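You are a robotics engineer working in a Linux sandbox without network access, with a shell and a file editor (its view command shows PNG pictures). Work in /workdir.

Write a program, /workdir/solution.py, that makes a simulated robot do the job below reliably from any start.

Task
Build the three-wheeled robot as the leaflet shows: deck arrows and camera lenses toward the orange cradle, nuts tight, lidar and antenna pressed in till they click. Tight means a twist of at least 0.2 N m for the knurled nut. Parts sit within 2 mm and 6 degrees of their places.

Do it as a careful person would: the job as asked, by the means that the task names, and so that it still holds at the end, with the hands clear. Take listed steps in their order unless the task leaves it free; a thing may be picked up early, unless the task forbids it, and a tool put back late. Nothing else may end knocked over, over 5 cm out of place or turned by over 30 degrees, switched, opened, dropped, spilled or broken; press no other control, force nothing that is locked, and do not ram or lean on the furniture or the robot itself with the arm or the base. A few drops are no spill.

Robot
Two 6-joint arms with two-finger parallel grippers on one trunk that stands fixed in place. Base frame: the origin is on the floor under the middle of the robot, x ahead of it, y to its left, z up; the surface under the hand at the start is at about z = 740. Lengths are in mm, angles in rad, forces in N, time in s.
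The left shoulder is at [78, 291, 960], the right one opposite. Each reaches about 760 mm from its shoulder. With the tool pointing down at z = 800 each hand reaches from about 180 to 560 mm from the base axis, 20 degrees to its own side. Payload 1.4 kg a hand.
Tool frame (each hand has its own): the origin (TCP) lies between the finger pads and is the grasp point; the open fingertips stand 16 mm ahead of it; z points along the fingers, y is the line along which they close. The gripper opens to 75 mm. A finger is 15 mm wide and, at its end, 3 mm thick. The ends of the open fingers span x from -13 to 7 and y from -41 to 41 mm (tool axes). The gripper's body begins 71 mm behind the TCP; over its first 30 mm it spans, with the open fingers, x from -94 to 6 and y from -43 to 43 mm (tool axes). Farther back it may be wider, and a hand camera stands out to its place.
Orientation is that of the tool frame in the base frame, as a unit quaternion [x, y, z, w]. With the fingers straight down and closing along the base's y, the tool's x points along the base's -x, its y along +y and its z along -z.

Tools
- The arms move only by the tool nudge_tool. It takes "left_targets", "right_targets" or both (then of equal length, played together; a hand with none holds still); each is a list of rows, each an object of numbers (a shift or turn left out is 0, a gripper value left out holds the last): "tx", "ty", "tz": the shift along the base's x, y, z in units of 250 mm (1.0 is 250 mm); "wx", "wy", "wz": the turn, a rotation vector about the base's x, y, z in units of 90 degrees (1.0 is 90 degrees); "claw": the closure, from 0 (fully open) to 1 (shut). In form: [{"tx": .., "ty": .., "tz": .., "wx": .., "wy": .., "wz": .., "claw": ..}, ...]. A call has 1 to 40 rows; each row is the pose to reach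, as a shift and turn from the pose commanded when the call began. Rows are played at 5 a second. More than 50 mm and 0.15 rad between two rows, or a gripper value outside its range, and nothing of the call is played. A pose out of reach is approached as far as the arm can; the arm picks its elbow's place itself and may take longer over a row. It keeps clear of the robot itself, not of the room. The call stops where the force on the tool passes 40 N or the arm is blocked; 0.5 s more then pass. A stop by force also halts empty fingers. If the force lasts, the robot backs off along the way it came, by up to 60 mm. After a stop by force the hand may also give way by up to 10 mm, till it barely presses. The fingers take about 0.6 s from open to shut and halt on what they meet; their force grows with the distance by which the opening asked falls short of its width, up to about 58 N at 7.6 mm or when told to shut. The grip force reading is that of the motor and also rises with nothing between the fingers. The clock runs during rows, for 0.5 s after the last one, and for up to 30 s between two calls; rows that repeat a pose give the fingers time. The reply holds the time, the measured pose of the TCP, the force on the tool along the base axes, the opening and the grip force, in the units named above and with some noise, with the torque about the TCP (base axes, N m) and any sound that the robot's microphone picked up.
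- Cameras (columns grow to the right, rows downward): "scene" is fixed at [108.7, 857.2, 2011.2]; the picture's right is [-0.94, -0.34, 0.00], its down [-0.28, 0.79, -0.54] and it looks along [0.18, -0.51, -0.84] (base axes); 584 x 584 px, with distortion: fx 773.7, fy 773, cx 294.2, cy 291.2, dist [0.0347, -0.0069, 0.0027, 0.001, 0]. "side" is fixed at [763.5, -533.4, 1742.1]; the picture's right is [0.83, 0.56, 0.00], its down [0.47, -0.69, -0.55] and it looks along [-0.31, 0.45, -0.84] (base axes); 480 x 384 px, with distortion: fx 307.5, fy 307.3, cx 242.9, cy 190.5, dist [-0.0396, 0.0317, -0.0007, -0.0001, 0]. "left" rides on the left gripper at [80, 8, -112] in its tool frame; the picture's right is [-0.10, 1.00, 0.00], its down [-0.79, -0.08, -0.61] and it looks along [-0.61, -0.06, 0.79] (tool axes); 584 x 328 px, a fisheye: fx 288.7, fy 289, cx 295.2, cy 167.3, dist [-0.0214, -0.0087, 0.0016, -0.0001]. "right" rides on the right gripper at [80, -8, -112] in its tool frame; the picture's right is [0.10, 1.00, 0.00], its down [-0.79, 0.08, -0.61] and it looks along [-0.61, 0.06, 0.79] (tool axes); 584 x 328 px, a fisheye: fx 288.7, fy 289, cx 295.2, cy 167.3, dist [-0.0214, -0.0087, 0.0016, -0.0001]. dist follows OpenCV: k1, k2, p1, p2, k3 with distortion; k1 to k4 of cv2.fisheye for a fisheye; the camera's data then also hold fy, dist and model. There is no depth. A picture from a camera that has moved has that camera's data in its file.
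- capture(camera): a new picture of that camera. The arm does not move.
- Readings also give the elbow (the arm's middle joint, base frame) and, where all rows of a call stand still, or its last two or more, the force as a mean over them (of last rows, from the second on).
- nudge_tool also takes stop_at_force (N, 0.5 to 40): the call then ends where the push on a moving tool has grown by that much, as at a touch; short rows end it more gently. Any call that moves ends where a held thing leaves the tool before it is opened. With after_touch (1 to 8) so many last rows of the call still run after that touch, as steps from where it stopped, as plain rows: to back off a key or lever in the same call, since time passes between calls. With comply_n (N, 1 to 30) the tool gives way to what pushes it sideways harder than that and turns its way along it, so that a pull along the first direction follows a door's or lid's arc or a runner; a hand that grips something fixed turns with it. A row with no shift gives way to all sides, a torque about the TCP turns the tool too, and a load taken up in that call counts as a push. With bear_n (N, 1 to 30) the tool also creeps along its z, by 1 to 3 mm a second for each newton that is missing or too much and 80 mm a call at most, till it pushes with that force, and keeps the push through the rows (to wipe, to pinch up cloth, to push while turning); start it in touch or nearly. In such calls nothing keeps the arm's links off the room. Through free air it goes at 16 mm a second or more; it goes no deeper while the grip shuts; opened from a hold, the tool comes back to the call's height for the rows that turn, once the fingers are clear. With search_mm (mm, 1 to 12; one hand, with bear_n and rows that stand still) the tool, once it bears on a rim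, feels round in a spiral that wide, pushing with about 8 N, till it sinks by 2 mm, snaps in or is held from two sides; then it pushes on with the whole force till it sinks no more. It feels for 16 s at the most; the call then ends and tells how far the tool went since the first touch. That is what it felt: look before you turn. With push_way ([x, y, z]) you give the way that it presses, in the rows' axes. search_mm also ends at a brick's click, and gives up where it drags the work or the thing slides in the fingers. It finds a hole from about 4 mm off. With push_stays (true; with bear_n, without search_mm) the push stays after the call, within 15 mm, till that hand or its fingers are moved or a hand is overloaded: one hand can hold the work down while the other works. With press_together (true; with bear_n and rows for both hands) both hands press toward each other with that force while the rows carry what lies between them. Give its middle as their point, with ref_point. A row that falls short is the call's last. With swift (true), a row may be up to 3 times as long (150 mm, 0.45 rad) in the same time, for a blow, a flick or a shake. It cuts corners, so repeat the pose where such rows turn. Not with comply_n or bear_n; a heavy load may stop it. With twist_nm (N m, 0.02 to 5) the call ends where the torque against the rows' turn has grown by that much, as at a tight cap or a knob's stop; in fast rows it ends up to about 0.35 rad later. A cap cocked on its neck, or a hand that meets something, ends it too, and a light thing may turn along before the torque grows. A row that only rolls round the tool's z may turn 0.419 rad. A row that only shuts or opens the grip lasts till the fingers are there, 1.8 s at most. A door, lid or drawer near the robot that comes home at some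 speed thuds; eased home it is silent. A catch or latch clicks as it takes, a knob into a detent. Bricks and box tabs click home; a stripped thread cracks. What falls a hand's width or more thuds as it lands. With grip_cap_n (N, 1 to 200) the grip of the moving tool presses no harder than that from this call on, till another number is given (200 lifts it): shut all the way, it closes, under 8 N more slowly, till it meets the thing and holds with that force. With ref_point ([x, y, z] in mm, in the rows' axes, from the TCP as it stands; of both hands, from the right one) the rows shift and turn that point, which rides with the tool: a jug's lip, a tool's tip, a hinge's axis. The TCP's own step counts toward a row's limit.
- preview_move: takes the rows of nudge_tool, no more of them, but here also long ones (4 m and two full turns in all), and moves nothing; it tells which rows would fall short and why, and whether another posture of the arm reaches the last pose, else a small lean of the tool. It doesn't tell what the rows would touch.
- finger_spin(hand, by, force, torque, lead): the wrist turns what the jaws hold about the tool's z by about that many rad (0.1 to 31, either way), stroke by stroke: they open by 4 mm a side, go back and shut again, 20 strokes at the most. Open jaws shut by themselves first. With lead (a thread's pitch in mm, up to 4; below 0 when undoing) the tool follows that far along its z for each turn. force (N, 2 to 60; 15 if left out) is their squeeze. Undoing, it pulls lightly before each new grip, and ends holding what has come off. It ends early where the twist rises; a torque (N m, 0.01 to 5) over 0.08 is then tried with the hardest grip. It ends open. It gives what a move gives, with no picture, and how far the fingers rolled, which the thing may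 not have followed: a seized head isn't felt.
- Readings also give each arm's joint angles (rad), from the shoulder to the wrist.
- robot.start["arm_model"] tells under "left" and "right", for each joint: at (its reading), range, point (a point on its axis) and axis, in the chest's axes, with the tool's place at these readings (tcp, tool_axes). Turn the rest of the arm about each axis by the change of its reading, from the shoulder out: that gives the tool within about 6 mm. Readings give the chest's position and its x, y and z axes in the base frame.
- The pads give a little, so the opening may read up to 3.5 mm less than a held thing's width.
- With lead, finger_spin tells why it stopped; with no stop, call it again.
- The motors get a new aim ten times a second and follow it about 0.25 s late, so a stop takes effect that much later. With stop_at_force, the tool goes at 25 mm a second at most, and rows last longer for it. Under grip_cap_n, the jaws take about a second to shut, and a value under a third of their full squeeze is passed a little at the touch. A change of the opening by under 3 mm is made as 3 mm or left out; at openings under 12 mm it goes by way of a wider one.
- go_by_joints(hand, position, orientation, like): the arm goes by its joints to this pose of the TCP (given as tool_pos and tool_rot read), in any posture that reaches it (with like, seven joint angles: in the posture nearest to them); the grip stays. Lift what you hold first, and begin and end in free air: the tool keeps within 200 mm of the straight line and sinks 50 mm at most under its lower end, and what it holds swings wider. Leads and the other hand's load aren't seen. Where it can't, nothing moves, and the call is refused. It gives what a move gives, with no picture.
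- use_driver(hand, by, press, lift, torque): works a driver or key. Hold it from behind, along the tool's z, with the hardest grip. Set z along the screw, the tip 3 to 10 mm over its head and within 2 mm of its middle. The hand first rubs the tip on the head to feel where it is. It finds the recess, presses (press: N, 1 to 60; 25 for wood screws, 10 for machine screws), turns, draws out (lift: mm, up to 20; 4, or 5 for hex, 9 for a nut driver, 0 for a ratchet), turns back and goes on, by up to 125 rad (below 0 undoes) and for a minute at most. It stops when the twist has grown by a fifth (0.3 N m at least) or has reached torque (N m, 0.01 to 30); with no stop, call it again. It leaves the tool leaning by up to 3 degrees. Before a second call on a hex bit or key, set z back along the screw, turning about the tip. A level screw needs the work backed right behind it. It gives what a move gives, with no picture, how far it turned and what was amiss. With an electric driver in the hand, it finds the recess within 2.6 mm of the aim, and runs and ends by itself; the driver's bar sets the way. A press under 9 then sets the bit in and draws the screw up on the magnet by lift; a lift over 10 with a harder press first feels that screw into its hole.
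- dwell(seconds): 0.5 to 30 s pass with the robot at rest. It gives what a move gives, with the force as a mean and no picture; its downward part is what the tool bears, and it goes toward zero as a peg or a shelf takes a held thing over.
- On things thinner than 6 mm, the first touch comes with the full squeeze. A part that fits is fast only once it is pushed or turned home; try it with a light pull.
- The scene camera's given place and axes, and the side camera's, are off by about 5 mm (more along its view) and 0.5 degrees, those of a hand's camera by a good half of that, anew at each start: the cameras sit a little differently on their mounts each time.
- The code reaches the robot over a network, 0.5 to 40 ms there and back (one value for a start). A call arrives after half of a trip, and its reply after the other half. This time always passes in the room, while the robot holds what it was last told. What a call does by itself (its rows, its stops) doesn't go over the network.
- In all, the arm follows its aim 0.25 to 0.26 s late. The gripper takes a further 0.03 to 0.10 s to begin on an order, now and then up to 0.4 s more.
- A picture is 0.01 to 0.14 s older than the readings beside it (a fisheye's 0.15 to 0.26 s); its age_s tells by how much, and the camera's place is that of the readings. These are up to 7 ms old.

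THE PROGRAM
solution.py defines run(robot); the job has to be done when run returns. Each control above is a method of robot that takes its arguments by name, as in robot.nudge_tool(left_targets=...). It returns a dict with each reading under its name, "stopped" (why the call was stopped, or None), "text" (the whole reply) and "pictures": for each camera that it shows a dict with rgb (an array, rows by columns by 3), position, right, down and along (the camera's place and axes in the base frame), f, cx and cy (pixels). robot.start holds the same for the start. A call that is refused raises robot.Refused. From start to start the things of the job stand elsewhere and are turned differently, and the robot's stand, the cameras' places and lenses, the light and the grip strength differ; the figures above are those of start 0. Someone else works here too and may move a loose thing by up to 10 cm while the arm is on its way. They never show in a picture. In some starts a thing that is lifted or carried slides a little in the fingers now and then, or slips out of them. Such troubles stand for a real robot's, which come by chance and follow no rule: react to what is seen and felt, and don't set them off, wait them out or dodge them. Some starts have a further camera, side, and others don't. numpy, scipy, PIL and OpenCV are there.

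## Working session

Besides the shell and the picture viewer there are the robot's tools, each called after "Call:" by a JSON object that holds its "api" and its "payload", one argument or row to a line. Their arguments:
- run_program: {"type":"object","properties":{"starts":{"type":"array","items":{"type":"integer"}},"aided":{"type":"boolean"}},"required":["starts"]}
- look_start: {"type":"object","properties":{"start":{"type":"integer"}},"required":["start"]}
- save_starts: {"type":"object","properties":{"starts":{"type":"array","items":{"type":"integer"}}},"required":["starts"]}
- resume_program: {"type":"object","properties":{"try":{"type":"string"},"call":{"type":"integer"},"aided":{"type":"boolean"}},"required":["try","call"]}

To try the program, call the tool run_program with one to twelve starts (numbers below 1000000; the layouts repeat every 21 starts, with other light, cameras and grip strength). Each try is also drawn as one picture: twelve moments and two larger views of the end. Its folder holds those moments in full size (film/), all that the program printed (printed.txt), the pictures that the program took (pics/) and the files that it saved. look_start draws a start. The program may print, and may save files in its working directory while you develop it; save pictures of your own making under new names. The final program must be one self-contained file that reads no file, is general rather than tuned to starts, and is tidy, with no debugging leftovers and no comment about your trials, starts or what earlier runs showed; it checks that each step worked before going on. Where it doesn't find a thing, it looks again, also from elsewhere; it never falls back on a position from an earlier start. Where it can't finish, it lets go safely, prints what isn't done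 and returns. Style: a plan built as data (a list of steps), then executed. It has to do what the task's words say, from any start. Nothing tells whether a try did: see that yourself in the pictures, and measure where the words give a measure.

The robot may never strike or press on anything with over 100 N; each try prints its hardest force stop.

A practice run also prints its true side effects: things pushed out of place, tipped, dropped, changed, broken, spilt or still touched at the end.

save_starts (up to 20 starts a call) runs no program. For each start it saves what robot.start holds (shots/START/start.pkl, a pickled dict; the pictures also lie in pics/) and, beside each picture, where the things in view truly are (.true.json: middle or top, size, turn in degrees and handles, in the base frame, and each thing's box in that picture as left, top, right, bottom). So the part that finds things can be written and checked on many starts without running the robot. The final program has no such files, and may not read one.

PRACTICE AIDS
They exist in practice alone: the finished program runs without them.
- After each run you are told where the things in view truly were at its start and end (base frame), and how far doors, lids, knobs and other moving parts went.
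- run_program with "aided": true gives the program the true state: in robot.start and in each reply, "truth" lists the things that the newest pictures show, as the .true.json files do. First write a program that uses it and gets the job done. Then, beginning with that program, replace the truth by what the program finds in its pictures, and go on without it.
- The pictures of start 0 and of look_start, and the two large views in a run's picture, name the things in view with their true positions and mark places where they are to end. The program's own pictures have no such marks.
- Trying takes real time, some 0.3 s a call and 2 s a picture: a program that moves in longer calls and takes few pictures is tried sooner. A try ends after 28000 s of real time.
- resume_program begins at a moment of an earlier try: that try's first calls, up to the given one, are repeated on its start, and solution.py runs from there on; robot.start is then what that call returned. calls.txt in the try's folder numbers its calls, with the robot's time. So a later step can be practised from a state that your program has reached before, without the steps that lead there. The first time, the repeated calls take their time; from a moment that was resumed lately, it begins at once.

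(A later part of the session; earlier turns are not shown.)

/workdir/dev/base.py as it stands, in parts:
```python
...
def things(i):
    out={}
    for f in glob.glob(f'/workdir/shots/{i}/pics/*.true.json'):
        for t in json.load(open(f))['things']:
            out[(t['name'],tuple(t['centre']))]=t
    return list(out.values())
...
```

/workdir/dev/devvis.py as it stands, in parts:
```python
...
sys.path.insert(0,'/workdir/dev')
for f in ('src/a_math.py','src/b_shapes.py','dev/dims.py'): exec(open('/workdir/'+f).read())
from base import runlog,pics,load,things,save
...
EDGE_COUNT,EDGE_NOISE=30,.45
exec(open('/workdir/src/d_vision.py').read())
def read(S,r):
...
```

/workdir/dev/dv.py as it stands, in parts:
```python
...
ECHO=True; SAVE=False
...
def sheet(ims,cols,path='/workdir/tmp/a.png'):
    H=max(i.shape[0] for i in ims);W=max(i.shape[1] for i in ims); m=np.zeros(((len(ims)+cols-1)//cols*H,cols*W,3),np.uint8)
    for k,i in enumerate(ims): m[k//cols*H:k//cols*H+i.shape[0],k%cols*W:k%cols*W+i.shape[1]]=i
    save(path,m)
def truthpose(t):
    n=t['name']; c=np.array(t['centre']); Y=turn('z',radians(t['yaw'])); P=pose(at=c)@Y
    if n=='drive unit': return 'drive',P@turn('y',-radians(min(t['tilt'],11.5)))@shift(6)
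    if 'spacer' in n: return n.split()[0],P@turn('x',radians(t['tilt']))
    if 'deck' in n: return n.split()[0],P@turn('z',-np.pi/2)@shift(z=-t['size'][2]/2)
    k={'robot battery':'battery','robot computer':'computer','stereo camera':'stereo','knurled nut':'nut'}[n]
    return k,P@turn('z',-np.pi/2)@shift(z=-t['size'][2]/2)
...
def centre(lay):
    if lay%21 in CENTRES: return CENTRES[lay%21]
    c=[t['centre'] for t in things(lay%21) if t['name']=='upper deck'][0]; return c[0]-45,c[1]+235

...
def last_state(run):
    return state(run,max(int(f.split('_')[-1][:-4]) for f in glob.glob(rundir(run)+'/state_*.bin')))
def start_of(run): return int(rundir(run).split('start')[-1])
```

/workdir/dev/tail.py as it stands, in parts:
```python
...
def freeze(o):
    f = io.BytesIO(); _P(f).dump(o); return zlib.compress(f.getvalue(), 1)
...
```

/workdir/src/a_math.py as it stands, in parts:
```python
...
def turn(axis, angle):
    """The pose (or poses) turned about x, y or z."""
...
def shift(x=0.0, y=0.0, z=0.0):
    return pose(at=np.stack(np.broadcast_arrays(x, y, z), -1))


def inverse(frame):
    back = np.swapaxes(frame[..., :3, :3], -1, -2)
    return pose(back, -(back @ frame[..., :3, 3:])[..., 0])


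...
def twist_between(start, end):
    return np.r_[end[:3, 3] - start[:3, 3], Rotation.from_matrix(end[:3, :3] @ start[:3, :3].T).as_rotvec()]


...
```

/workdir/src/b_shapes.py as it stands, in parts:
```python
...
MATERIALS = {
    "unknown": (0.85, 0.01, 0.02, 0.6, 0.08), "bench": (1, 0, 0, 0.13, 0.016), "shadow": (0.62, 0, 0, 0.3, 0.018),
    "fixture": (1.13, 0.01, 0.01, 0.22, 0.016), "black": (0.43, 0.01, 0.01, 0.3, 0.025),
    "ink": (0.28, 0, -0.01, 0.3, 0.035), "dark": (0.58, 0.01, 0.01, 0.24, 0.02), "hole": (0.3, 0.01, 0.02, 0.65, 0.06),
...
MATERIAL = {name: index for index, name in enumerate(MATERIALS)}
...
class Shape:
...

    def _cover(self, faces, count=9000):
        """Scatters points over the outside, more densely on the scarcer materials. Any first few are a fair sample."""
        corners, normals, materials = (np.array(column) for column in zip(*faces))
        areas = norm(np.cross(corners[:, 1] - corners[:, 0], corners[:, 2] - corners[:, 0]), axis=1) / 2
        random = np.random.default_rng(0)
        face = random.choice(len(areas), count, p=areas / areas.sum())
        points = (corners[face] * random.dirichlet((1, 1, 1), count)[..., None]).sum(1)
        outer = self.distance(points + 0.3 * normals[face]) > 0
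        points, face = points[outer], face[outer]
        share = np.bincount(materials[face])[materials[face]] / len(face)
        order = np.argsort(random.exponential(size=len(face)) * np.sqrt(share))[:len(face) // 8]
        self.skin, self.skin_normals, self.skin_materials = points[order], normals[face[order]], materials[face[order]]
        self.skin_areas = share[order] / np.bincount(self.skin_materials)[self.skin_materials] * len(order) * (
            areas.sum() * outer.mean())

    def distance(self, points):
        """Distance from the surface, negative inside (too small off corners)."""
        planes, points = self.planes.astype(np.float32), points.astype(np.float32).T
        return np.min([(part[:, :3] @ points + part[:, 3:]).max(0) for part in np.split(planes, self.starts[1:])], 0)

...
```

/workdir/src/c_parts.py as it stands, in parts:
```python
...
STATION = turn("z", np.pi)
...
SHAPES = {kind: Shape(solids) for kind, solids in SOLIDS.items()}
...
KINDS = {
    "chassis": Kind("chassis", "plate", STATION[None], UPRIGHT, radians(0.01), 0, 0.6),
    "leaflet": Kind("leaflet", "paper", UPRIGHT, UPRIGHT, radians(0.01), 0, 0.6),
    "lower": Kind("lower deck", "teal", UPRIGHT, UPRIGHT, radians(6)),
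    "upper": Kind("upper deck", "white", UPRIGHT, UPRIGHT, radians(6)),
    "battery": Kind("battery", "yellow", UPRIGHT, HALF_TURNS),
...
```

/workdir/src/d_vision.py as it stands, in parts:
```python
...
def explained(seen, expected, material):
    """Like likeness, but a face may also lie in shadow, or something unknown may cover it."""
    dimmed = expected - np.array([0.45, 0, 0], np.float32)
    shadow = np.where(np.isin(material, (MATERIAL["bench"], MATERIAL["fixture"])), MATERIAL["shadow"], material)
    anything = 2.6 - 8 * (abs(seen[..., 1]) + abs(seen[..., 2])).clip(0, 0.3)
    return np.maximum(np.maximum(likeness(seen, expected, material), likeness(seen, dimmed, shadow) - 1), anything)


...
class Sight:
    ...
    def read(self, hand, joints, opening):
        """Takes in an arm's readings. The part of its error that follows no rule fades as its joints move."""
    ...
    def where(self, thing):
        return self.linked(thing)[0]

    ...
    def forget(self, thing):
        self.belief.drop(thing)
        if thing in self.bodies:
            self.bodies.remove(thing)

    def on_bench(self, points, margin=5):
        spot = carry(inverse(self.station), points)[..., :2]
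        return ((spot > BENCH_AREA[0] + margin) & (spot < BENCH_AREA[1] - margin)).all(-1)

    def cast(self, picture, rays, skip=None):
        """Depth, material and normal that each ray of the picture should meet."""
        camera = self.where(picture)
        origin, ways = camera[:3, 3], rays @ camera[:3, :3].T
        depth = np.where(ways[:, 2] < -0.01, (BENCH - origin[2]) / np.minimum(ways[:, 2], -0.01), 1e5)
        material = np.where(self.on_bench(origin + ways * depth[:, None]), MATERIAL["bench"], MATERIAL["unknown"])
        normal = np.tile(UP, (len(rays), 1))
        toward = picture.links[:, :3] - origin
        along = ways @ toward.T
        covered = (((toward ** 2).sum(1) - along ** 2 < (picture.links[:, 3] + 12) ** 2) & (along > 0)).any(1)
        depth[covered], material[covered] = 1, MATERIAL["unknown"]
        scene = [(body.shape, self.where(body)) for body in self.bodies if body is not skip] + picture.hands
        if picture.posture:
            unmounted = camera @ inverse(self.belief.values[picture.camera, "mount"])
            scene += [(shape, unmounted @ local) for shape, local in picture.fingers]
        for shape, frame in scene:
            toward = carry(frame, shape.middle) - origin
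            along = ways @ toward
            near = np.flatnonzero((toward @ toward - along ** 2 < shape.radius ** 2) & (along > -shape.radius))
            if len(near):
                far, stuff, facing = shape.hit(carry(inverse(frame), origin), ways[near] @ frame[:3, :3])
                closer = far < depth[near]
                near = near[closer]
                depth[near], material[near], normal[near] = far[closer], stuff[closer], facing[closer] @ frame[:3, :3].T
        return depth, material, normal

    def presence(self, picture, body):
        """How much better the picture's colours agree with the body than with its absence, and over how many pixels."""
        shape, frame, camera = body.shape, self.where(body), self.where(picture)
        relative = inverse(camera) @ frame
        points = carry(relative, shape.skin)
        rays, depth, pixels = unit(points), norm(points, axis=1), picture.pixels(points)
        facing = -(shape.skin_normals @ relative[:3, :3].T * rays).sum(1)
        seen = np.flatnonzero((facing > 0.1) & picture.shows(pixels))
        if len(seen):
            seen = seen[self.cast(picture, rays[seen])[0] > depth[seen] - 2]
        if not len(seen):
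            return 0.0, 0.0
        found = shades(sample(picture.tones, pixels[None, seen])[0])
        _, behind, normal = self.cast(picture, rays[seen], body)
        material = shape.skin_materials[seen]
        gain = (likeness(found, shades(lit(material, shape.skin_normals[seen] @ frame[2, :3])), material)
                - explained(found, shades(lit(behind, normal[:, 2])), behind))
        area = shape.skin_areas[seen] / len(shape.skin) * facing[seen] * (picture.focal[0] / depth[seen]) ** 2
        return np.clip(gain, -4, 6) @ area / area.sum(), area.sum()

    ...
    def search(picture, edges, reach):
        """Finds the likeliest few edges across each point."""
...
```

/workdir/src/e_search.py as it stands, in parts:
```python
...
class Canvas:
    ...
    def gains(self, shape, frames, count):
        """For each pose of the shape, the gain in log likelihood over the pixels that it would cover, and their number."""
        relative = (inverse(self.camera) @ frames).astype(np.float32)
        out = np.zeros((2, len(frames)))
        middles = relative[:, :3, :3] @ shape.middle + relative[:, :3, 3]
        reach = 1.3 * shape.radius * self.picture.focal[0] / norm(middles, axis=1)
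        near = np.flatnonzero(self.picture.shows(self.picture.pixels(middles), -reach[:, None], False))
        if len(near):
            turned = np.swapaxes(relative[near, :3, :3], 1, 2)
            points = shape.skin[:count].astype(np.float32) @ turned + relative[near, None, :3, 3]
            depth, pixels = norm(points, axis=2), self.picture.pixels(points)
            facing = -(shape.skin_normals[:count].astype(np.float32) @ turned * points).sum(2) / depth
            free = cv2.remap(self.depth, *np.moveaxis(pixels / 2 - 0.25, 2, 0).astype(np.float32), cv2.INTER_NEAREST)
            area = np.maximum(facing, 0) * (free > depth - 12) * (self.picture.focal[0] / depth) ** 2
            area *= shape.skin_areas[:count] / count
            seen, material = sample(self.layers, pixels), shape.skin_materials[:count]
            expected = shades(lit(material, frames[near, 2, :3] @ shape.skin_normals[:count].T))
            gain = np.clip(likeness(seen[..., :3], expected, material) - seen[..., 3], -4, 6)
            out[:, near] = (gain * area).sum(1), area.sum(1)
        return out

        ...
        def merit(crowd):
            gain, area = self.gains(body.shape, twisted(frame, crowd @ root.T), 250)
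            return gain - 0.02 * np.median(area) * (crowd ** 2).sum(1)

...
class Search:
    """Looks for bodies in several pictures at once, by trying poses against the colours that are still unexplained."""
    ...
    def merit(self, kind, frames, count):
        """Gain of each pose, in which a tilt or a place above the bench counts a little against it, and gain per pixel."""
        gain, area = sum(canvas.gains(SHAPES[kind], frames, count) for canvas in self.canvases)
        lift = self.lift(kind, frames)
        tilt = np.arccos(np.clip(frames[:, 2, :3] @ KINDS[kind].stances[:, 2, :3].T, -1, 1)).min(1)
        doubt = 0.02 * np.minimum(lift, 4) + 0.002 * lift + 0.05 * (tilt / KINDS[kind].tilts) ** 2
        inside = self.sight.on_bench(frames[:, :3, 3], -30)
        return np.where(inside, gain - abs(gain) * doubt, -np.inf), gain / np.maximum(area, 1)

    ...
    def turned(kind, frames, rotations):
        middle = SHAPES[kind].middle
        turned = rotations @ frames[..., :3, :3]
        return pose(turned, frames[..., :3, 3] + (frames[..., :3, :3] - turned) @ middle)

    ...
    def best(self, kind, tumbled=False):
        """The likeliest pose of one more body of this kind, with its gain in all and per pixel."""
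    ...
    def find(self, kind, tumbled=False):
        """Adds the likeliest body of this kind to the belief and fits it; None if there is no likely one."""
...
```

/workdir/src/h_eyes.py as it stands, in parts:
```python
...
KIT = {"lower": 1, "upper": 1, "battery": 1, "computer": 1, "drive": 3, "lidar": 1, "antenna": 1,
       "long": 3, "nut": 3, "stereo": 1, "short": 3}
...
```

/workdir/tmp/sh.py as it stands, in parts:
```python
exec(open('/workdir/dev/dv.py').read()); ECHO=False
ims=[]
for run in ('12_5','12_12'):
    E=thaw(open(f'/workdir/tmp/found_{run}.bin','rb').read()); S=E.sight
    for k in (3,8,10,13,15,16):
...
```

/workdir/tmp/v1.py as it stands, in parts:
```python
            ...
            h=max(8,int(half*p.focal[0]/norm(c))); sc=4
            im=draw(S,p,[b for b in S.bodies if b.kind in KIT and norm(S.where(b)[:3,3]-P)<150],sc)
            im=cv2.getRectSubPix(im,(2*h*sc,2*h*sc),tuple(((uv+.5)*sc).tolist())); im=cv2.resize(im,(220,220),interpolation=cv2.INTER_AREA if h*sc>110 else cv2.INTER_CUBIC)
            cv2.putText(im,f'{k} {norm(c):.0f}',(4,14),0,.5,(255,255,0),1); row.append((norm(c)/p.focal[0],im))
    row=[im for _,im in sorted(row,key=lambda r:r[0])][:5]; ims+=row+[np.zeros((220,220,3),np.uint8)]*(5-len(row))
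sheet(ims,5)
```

View /workdir/tmp/a.png

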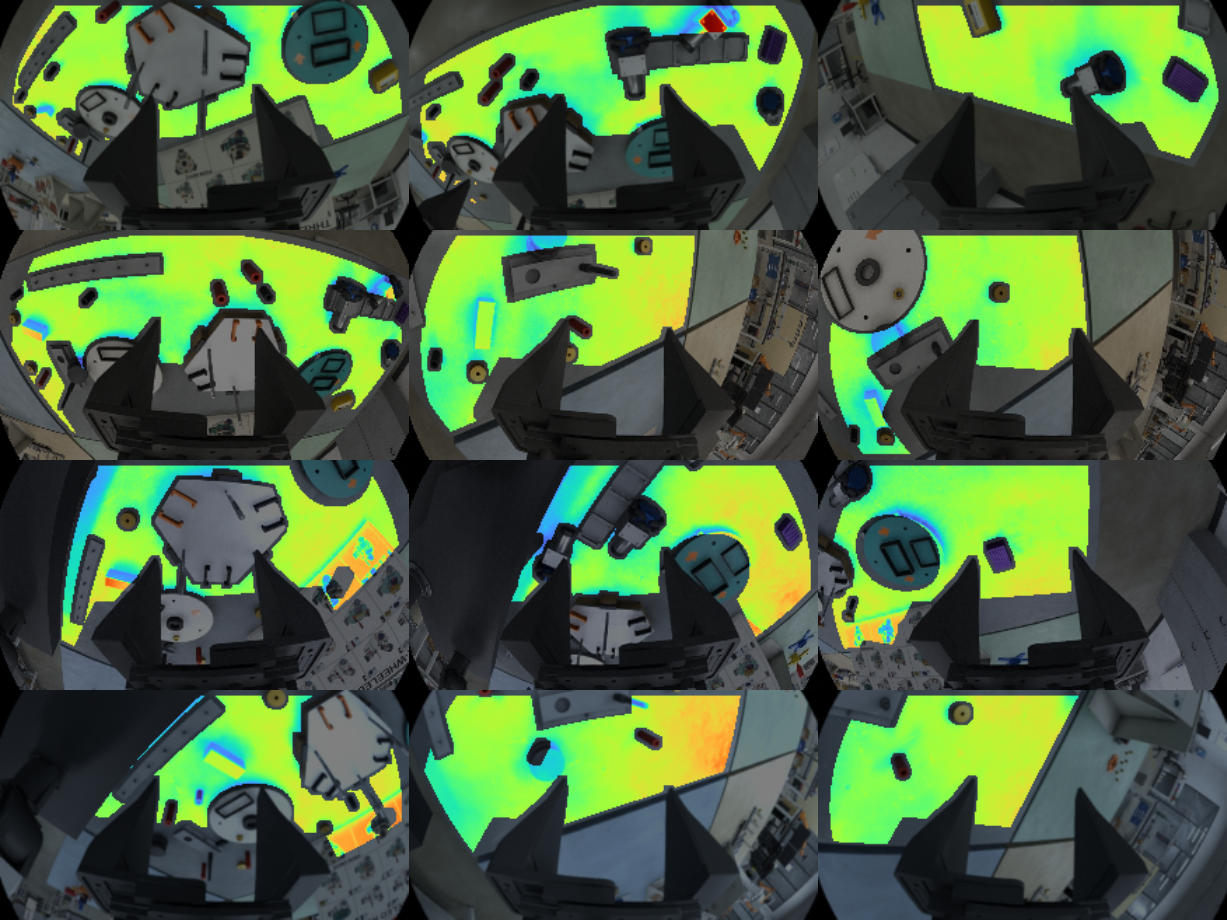

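```bash
cd /workdir && python - <<'EOF'
s=open('src/b_shapes.py').read()
s=s.replace('"shadow": (0.62, 0, 0, 0.3, 0.018),\n    "fixture"','"shadow": (0.8, 0, 0, 0.16, 0.018),\n    "gloom": (0.6, 0, 0, 0.35, 0.02), "fixture"')
open('src/b_shapes.py','w').write(s)
s=open('src/d_vision.py').read()
s=s.replace('''    dimmed = expected - np.array([0.45, 0, 0], np.float32)
    shadow = np.where(np.isin(material, (MATERIAL["bench"], MATERIAL["fixture"])), MATERIAL["shadow"], material)
''','''    plain = (material == MATERIAL["bench"]) | (material == MATERIAL["fixture"])
    dimmed = expected - np.where(plain, 0.24, 0.45)[..., None].astype(np.float32) * np.array([1, 0, 0], np.float32)
    shadow = np.where(plain, MATERIAL["shadow"], material)
''')
s=s.replace('''        material = np.where(self.on_bench(origin + ways * depth[:, None]), MATERIAL["bench"], MATERIAL["unknown"])
''','''        spots = origin + ways * depth[:, None]
        beside_trunk = (spots[:, 0] < 205) & (abs(spots[:, 1]) < 460)
        material = np.select([~self.on_bench(spots), beside_trunk], [MATERIAL["unknown"], MATERIAL["gloom"]], MATERIAL["bench"])
''')
open('src/d_vision.py','w').write(s)
EOF
cat > tmp/s1.py <<'EOF'
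exec(open('/workdir/dev/dv.py').read()); ECHO=False
run=sys.argv[1]; E=last_state(run); S=E.sight; lay=start_of(run)
for b in list(S.bodies):
    if b.kind in KIT or b.kind=='leaflet': S.forget(b)
t=time.time(); search=Search(S,E.album); print(run,'canv',round(time.time()-t,1))
C=S.where(E.chassis); Ct=shift(*centre(lay),740)@STATION; G=Ct@inverse(C)
TR=[truthpose(t) for t in things(lay)]
kinds=sys.argv[2].split(',') if len(sys.argv)>2 else ['leaflet',*KIT]
for kind,count in {'leaflet':1,**KIT}.items():
    if kind not in kinds: continue
    for k in range(count):
        t=time.time(); st=search.random.bit_generator.state; f,g,pp=search.best(kind); search.random.bit_generator.state=st; _NOTES.clear()
        b=search.find(kind); sh=[float(n.split('fit ')[1].split()[2]) for n in _NOTES if 'fit ' in n]
        F=G@(S.where(b) if b else f)
        c=[T for k2,T in TR if k2==kind]; s=''
        if c:
            T=min(c,key=lambda T:norm(T[:3,3]-F[:3,3])); sym=T@KINDS[kind].turns
            d=min((twist_between(x,F) for x in sym),key=lambda d:norm(d[3:]))
            if kind=='upper': G=shift(*-d[:2],0)@G
            s=f'err {d[:3].round(0)} {np.degrees(d[3:]).round(0)}'
        print(f'{kind:8s}{"ok " if b else "NO "}{g:6.0f} {pp:.1f}',F[:3,3].round(0),s,''.join(str(min(9,int(x*10))) for x in sh))
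open(f'/workdir/tmp/found_{run}.bin','wb').write(freeze(E))
EOF
export OMP_NUM_THREADS=1; (python tmp/s1.py 12_5 > tmp/o1.txt 2>&1 & python tmp/s1.py 12_12 > tmp/o2.txt 2>&1; wait); cat tmp/o1.txt tmp/o2.txt
```

```text
12_5 canv 4.6
leaflet ok 703436 2.1 [748. -57. 741.]  96378688777479
lower   ok 245302 3.5 [606. 225. 748.] err [ 5.  4. -3.] [   0.    1. -176.] 33333345446445
upper   ok 237386 3.6 [ 572. -255.  752.] err [ 2.  0. -0.] [-0.  0. -0.] 98889888889897
battery ok  24010 2.3 [731. 377. 740.] err [ 3.  2. -0.] [ 1. -2. -0.] 887888887
computerok  31718 4.9 [387. 443. 741.] err [4. 5. 1.] [ 1.  0. -0.] 8877779868
drive   ok  18386 1.1 [387. 174. 771.] err [ 2.  4. -0.] [ 2.  0. -1.] 766676678
drive   ok  14986 1.3 [527. 473. 762.] err [ 5.  5. -0.] [16. 12. -5.] 6664556666
drive   ok   8725 1.1 [343. 291. 769.] err [ 2.  5. -2.] [ -4. -13.   0.] 5666676
lidar   ok  12769 1.5 [ 552. -357.  742.]  4445565657
antenna ok   4313 3.4 [ 614. -406.  753.]  98998999
long    ok   5909 2.3 [388. -62. 764.] err [ 1.  5. -1.] [-0.  0. -0.] 889987898
long    ok   5429 2.5 [353. -18. 764.] err [ 1.  5. -1.] [-0.  0.  1.] 8799787
long    ok   3028 2.6 [ 595. -500.  763.] err [-1.  4. -2.] [-1. -1. -3.] 99988979
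nut     ok   7585 3.9 [ 417. -520.  738.] err [-2.  5. -1.] [-1.  1. -3.] 9887888677
nut     ok   5018 3.9 [ 753. -378.  738.] err [-0.  3. -1.] [-1. -1. -4.] 8977888
nut     ok   2672 3.4 [ 575. -551.  738.] err [156. -26.  -1.] [-1. -0.  6.] 88887788
stereo  ok   5626 0.6 [ 451. -450.  738.] err [-1.  5. -2.] [ -0.  -0. 180.] 7777698857
short   ok   5650 3.6 [390.  14. 755.] err [ 1.  5. -0.] [-0.  0. -6.] 8989788
short   ok   4842 3.4 [ 361. -472.  753.] err [-2.  5. -2.] [ 1. -0.  3.] 888998788
short   ok   4583 3.0 [ 394. -278.  754.] err [-0.  5. -1.] [-0.  0. -1.] 9899898988
12_12 canv 4.6
leaflet ok 732984 1.7 [629. -13. 741.]  373743322436241
lower   ok 239724 3.4 [447. 274. 749.] err [-5.  3. -2.] [ -3.   4. -72.] 33223422333453
upper   ok 130246 3.1 [ 423. -204.  752.] err [ 3.  1. -0.] [-0. -0.  0.] 87878889889
battery ok   8700 1.9 [271. 478. 739.] err [-1. -0. -1.] [ 1. -1.  1.] 7767
computerok  25276 4.5 [526. 446. 741.] err [-1.  1.  1.] [1. 0. 0.] 899758868
drive   ok  15216 1.3 [281. 255. 762.] err [-1. -1. -1.] [-0. -1. -1.] 665567663767
drive   ok   6559 0.6 [203. 144. 762.] err [-1. -0. -1.] [ 1.  4. -1.] 454765337
drive   ok   5052 1.2 [235. 390. 770.] err [ 0. -0. -1.] [ 1. -1.  0.] 656799
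lidar   ok   8100 1.4 [ 348. -431.  740.]  6777896
antenna ok   2963 1.5 [ 304. -139.  746.]  434435
long    ok   2897 1.3 [ 514. -433.  763.] err [-1.  0. -2.] [-1. -1. -5.] 88676776
long    ok   2873 2.2 [ 541. -296.  764.] err [ 1. -0. -1.] [-1. -2.  4.] 77877
long    ok   2418 1.7 [ 294. -312.  764.] err [ 1. -2. -1.] [-1. -0. -1.] 67898889
nut     ok   9348 3.5 [240. -33. 740.] err [ 0. -0.  0.] [0. 0. 3.] 8998777
nut     ok   7764 3.4 [575. -85. 739.] err [ 1. -1. -1.] [ 1. -3. -7.] 78785678978
nut     ok   4310 3.0 [ 577. -342.  739.] err [   3. -258.   -1.] [ 1. -3. -7.] 877668
stereo  ok   2825 2.2 [ 781. -204.  740.] err [505. -48.   0.] [-0.  0. 13.] 111
short   ok   3523 2.0 [528.   3. 753.] err [ 0. -0. -2.] [ 0. -0. -4.] 97978887988
short   ok   1758 2.3 [ 305. -243.  753.] err [-0. -1. -2.] [-3. -2. -3.] 789998
short   ok   1931 2.7 [ 454. -315.  745.] err [-1. -1. -2.] [ 0. -7.  1.] 47686
```

```bash
cd /workdir && python - <<'EOF'
s=open('tmp/v1.py').read()
s=s.replace("220,220","N,N").replace("h*sc>110","h*sc>N/2").replace("[:5]","[:M]").replace("(5-len(row))","(M-len(row))").replace("sheet(ims,5)","sheet(ims,M)").replace("run=sys.argv[1];","N=int(os.environ.get('N',220)); M=1100//N\nrun=sys.argv[1];").replace("b.kind in KIT and norm(S.where(b)[:3,3]-P)<150","b.kind in [*KIT,'leaflet'] and norm(S.where(b)[:3,3]-P)<150").replace("sc=4","sc=max(1,round(N/2/h))")
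open('tmp/v1.py','w').write(s)
EOF
N=360 python tmp/v1.py 12_12 452,272,752,100 276,-156,750,80 629,-13,741,300
```

```text
(no output)
```

View /workdir/tmp/a.png

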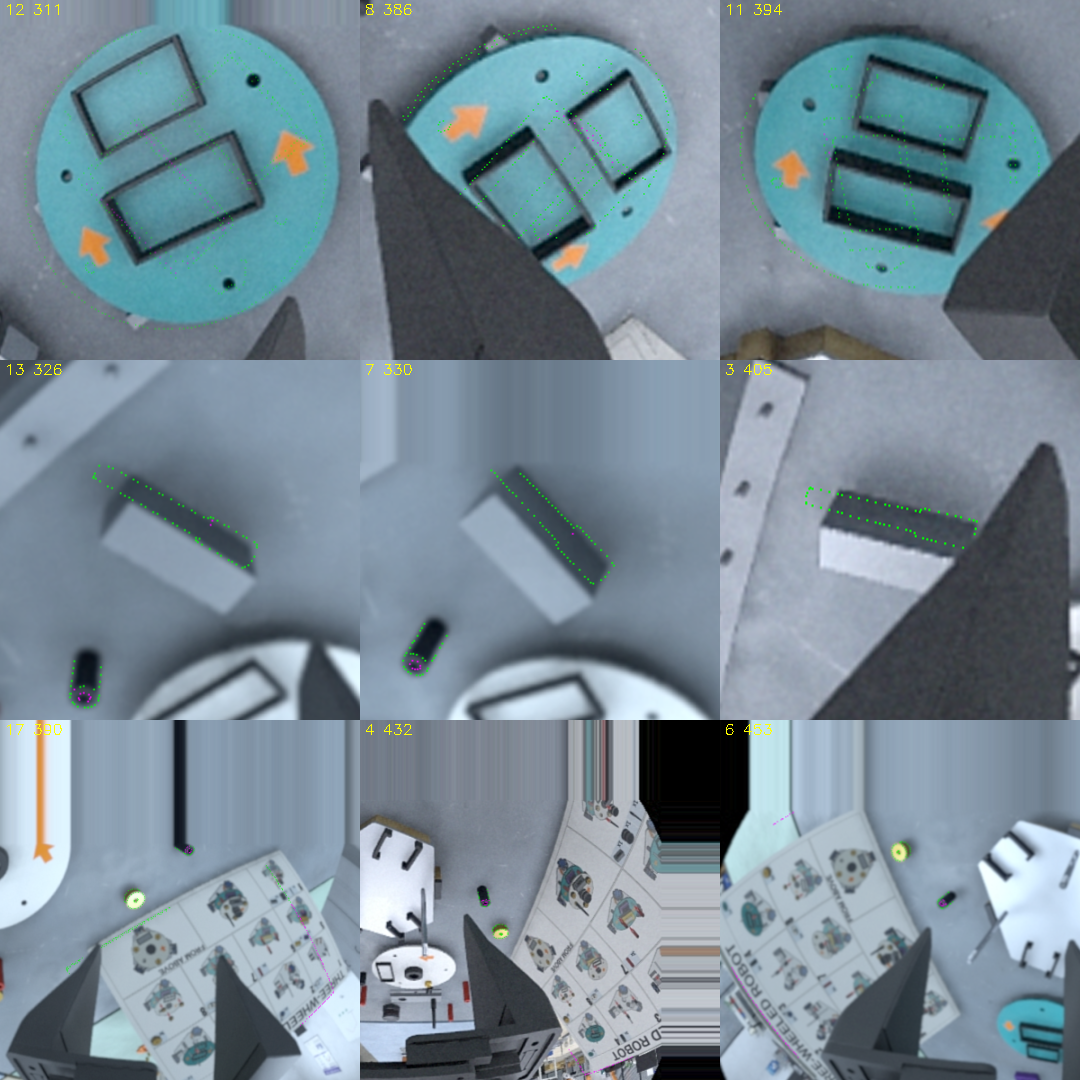

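```bash
cd /workdir && sed -i 's/points + 0.3 \* normals\[face\]/points + 0.02 * normals[face]/' src/b_shapes.py && cat > tmp/y1.py <<'EOF'
exec(open('/workdir/dev/dv.py').read()); ECHO=False
run=sys.argv[1]; E=last_state(run); S=E.sight
search=Search(S,E.album); kind='lower'
for rep in range(3):
    f,g,pp=search.best(kind); print(f[:3,3],f[2,:3],np.degrees(np.arctan2(f[1,0],f[0,0])),g,pp)
around = search.turned(kind, f[None], turn("z", np.linspace(-1, 1, 37) * np.pi)[:, :3, :3])
print((search.merit(kind, around, 400)[0]/1000).round(0))
print((search.merit(kind, around, 1000)[0]/1000).round(0))
sh=SHAPES[kind]; print(len(sh.skin),np.bincount(sh.skin_materials[:400]), np.bincount(sh.skin_materials,sh.skin_areas)/len(sh.skin))
print([ (t['yaw'],t['tilt'],t['centre']) for t in things(start_of(run)) if 'lower' in t['name']])
EOF
python tmp/y1.py 12_12
```

```text
[457.85 272.   747.78] [-0.03 -0.08  1.  ] 78.45976574987775 235537.1496916437 3.4038126586284507
[458.94 269.85 748.94] [ 0.1  -0.02  0.99] 77.23705245108664 245035.36058418461 3.5614975220401086
[458.22 271.81 748.03] [-0.04 -0.09  1.  ] 77.44937520922349 237681.1927488265 3.444659872734151
[213. 230. 244. 247. 226. 223. 211. 228. 236. 236. 229. 226. 233. 225. 218. 224. 240. 250. 260. 246. 224. 212. 200. 214. 221. 205. 210. 205. 200. 183. 212. 224. 238. 237. 224. 211. 213.]
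[223. 234. 239. 233. 225. 223. 219. 221. 223. 227. 234. 235. 241. 239. 234. 232. 236. 240. 254. 245. 232. 227. 222. 221. 224. 214. 217. 214. 213. 210. 224. 219. 224. 230. 233. 224. 223.]
1042 [  0   0   0   0   0   0   0   0   8   0   0   0   0   0   0   0   0 247  25   0   0   0   0   0   0   0   0 120] [    0.       0.       0.       0.       0.       0.       0.       0.     124.06     0.       0.       0.       0.       0.       0.       0.       0.   46569.7    558.26     0.       0.       0.       0.       0.
     0.       0.       0.   10214.04]
[(169.0, 0, [452.0, 271.0, 760.0])]
```

```bash
cd /workdir && export OMP_NUM_THREADS=1; for p in "12_5 12_12" "12_7 12_10" "12_13 11_2"; do set -- $p; (python tmp/s1.py $1 leaflet,lower,upper > tmp/o1.txt 2>&1 & python tmp/s1.py $2 leaflet,lower,upper > tmp/o2.txt 2>&1; wait); cat tmp/o1.txt tmp/o2.txt; done
```

```text
12_5 canv 4.4
leaflet ok 695082 2.0 [748. -59. 741.]  96376887877794
lower   ok 230095 3.6 [606. 221. 750.] err [ 5. -0. -2.] [  0.  -1. 140.] 23333445553542
upper   ok 225459 3.6 [ 575. -257.  752.] err [ 5. -2. -0.] [-0.  0. -0.] 98989888898979
12_12 canv 4.6
leaflet ok 754837 1.6 [618.  19. 741.]  468658856686748
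lower   ok 239884 3.4 [452. 263. 751.] err [-0. -8. -1.] [-0.  0. -0.] 88878886876751
upper   ok 101477 2.6 [ 420. -212.  752.] err [ 0. -7.  0.] [  0.  -1. -90.] 54455454964
12_7 canv 4.3
leaflet ok 418753 1.3 [769. -63. 741.]  535550323420
lower   ok 203799 3.5 [603. 212. 749.] err [0. 1. 1.] [-5. -0. -0.] 8788888788878
upper   ok 237492 3.7 [ 572. -354.  752.] err [2. 1. 0.] [-0. -0.  0.] 8889898898998878
12_10 canv 4.2
leaflet ok 545869 1.6 [724. -31. 741.]  7785567789776627
lower   ok 187427 3.5 [620. 304. 754.] err [-3.  2.  3.] [ -7.   1. -99.] 2233233444235
upper   ok 192958 3.8 [ 570. -155.  751.] err [ 0.  0. -1.] [-0. -0.  0.] 8888889898998
12_13 canv 4.2
leaflet ok 653202 1.7 [740.  -7. 741.]  7988455468498787
lower   ok 170414 3.4 [572. 320. 752.] err [2. 5. 0.] [  -0.    1. -155.] 433434324565448
upper   ok 181802 3.4 [ 576. -150.  752.] err [ 6.  5. -0.] [ 0. -0.  0.] 888888888998
11_2 canv 4.2
leaflet ok 744109 2.0 [765.  29. 741.]  9565045454334311
lower   ok 254938 3.9 [555. 227. 752.] err [-0. -0.  0.] [-0.  0.  0.] 77777878788788
upper   ok 259078 4.0 [ 570. -255.  753.] err [-0. -0.  1.] [-0.  0. -0.] 89899888878979
```

```bash
cd /workdir && python - <<'EOF'
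s=open('src/b_shapes.py').read()
a=s.index('    def _cover'); b=s.index('    def distance')
s=s[:a]+'''    def _cover(self, faces, count=6000, keep=700):
        """Spreads points over the outside, more densely on the scarcer materials, so that any first few cover it evenly."""
        corners, normals, materials = (np.array(column) for column in zip(*faces))
        areas = norm(np.cross(corners[:, 1] - corners[:, 0], corners[:, 2] - corners[:, 0]), axis=1) / 2
        random = np.random.default_rng(0)
        face = random.choice(len(areas), count, p=areas / areas.sum())
        points = (corners[face] * random.dirichlet((1, 1, 1), count)[..., None]).sum(1)
        outer = self.distance(points + 0.02 * normals[face]) > 0
        points, normals, materials = points[outer], normals[face[outer]], materials[face[outer]]
        self.material_areas = np.bincount(materials) * areas.sum() / count
        features = np.c_[points, 0.15 * self.radius * normals, 99 * materials].astype(np.float32)
        density, apart, order = self.material_areas[materials] ** -0.4, np.full(len(points), np.inf), [0]
        while len(order) < keep:
            apart = np.minimum(apart, cdist(features[order[-1:]], features, "sqeuclidean")[0] * density)
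            order.append(apart.argmax())
        self.skin, self.skin_normals, self.skin_materials = points[order], normals[order], materials[order]

    def skin_areas(self, count=None):
        """The area that each of the first points of the skin stands for."""
        materials = self.skin_materials[:count]
        return self.material_areas[materials] / np.bincount(materials)[materials]

'''+s[b:]
open('src/b_shapes.py','w').write(s)
s=open('src/d_vision.py').read()
s=s.replace("shape.skin_areas[seen] / len(shape.skin) * facing","shape.skin_areas()[seen] * facing")
open('src/d_vision.py','w').write(s)
s=open('src/e_search.py').read()
s=s.replace("shape.skin_areas[:count] / count","shape.skin_areas(count)")
s=s.replace("gain - abs(gain) * doubt","gain - np.minimum(abs(gain), 10000) * doubt")
open('src/e_search.py','w').write(s)
EOF
export OMP_NUM_THREADS=1; time python -c "exec(open('dev/dv.py').read())"; for p in "12_5 12_12" "12_7 12_10" "12_13 11_2"; do set -- $p; (python tmp/s1.py $1 leaflet,lower,upper > tmp/o1.txt 2>&1 & python tmp/s1.py $2 leaflet,lower,upper > tmp/o2.txt 2>&1; wait); cat tmp/o1.txt tmp/o2.txt; done
```

```text
12_5 canv 4.2
leaflet ok 673348 2.0 [749. -56. 741.]  69367888777794
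lower   ok 295979 4.0 [610. 223. 752.] err [9. 2. 1.] [ 0.  0. -0.] 78878888887667
upper   ok 208014 3.1 [ 576. -252.  752.] err [ 6.  3. -0.] [-0.  0. -0.] 98898888889987
12_12 canv 4.3
leaflet ok 3909171 2.0 [ 240. -258.  741.]  1
lower   ok 285984 3.6 [452. 271. 752.] err [-0.  0.  0.] [ 0. -0.  0.] 88887888866841
upper   ok  30463 0.8 [703. 153. 746.] err [283. 358.  -6.] [ -4.  -2. -56.] 112211111223
12_7 canv 4.5
leaflet ok 2926071 1.1 [318.  16. 741.]  
lower   ok 136231 3.6 [602. 210. 750.] err [-1. -1.  3.] [  0.   9. 162.] 3333355
upper   ok 181250 3.3 [ 571. -355.  752.] err [ 1. -0.  0.] [ 0. -0.  0.] 888899989
12_10 canv 4.6
leaflet ok 573956 1.6 [725. -30. 741.]  7786557778972676
lower   ok 208063 3.4 [621. 303. 751.] err [-2.  1. -1.] [ -2.   7. -30.] 2334343455445
upper   ok 176763 3.2 [ 570. -154.  751.] err [-0.  1. -1.] [-0. -0.  0.] 8888889989898
12_13 canv 4.2
leaflet ok 618952 1.7 [740. -10. 741.]  5884857698248868
lower   ok 207773 3.7 [573. 317. 752.] err [3. 2. 1.] [0. 0. 0.] 888887878687877
upper   ok 161841 2.8 [ 575. -154.  752.] err [ 5.  1. -0.] [-0. -0.  0.] 988888888998
11_2 canv 4.2
leaflet ok 734880 2.0 [761.  42. 741.]  9967853676686568
lower   ok 303452 4.0 [555. 227. 752.] err [-0. -0.  0.] [-0.  0.  0.] 77778779788789
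upper   ok 215409 3.1 [ 570. -255.  752.] err [-0. -0.  0.] [ -1.   0. 170.] 54433546646536
real	0m1.341s
user	0m1.206s
sys	0m0.041s
```

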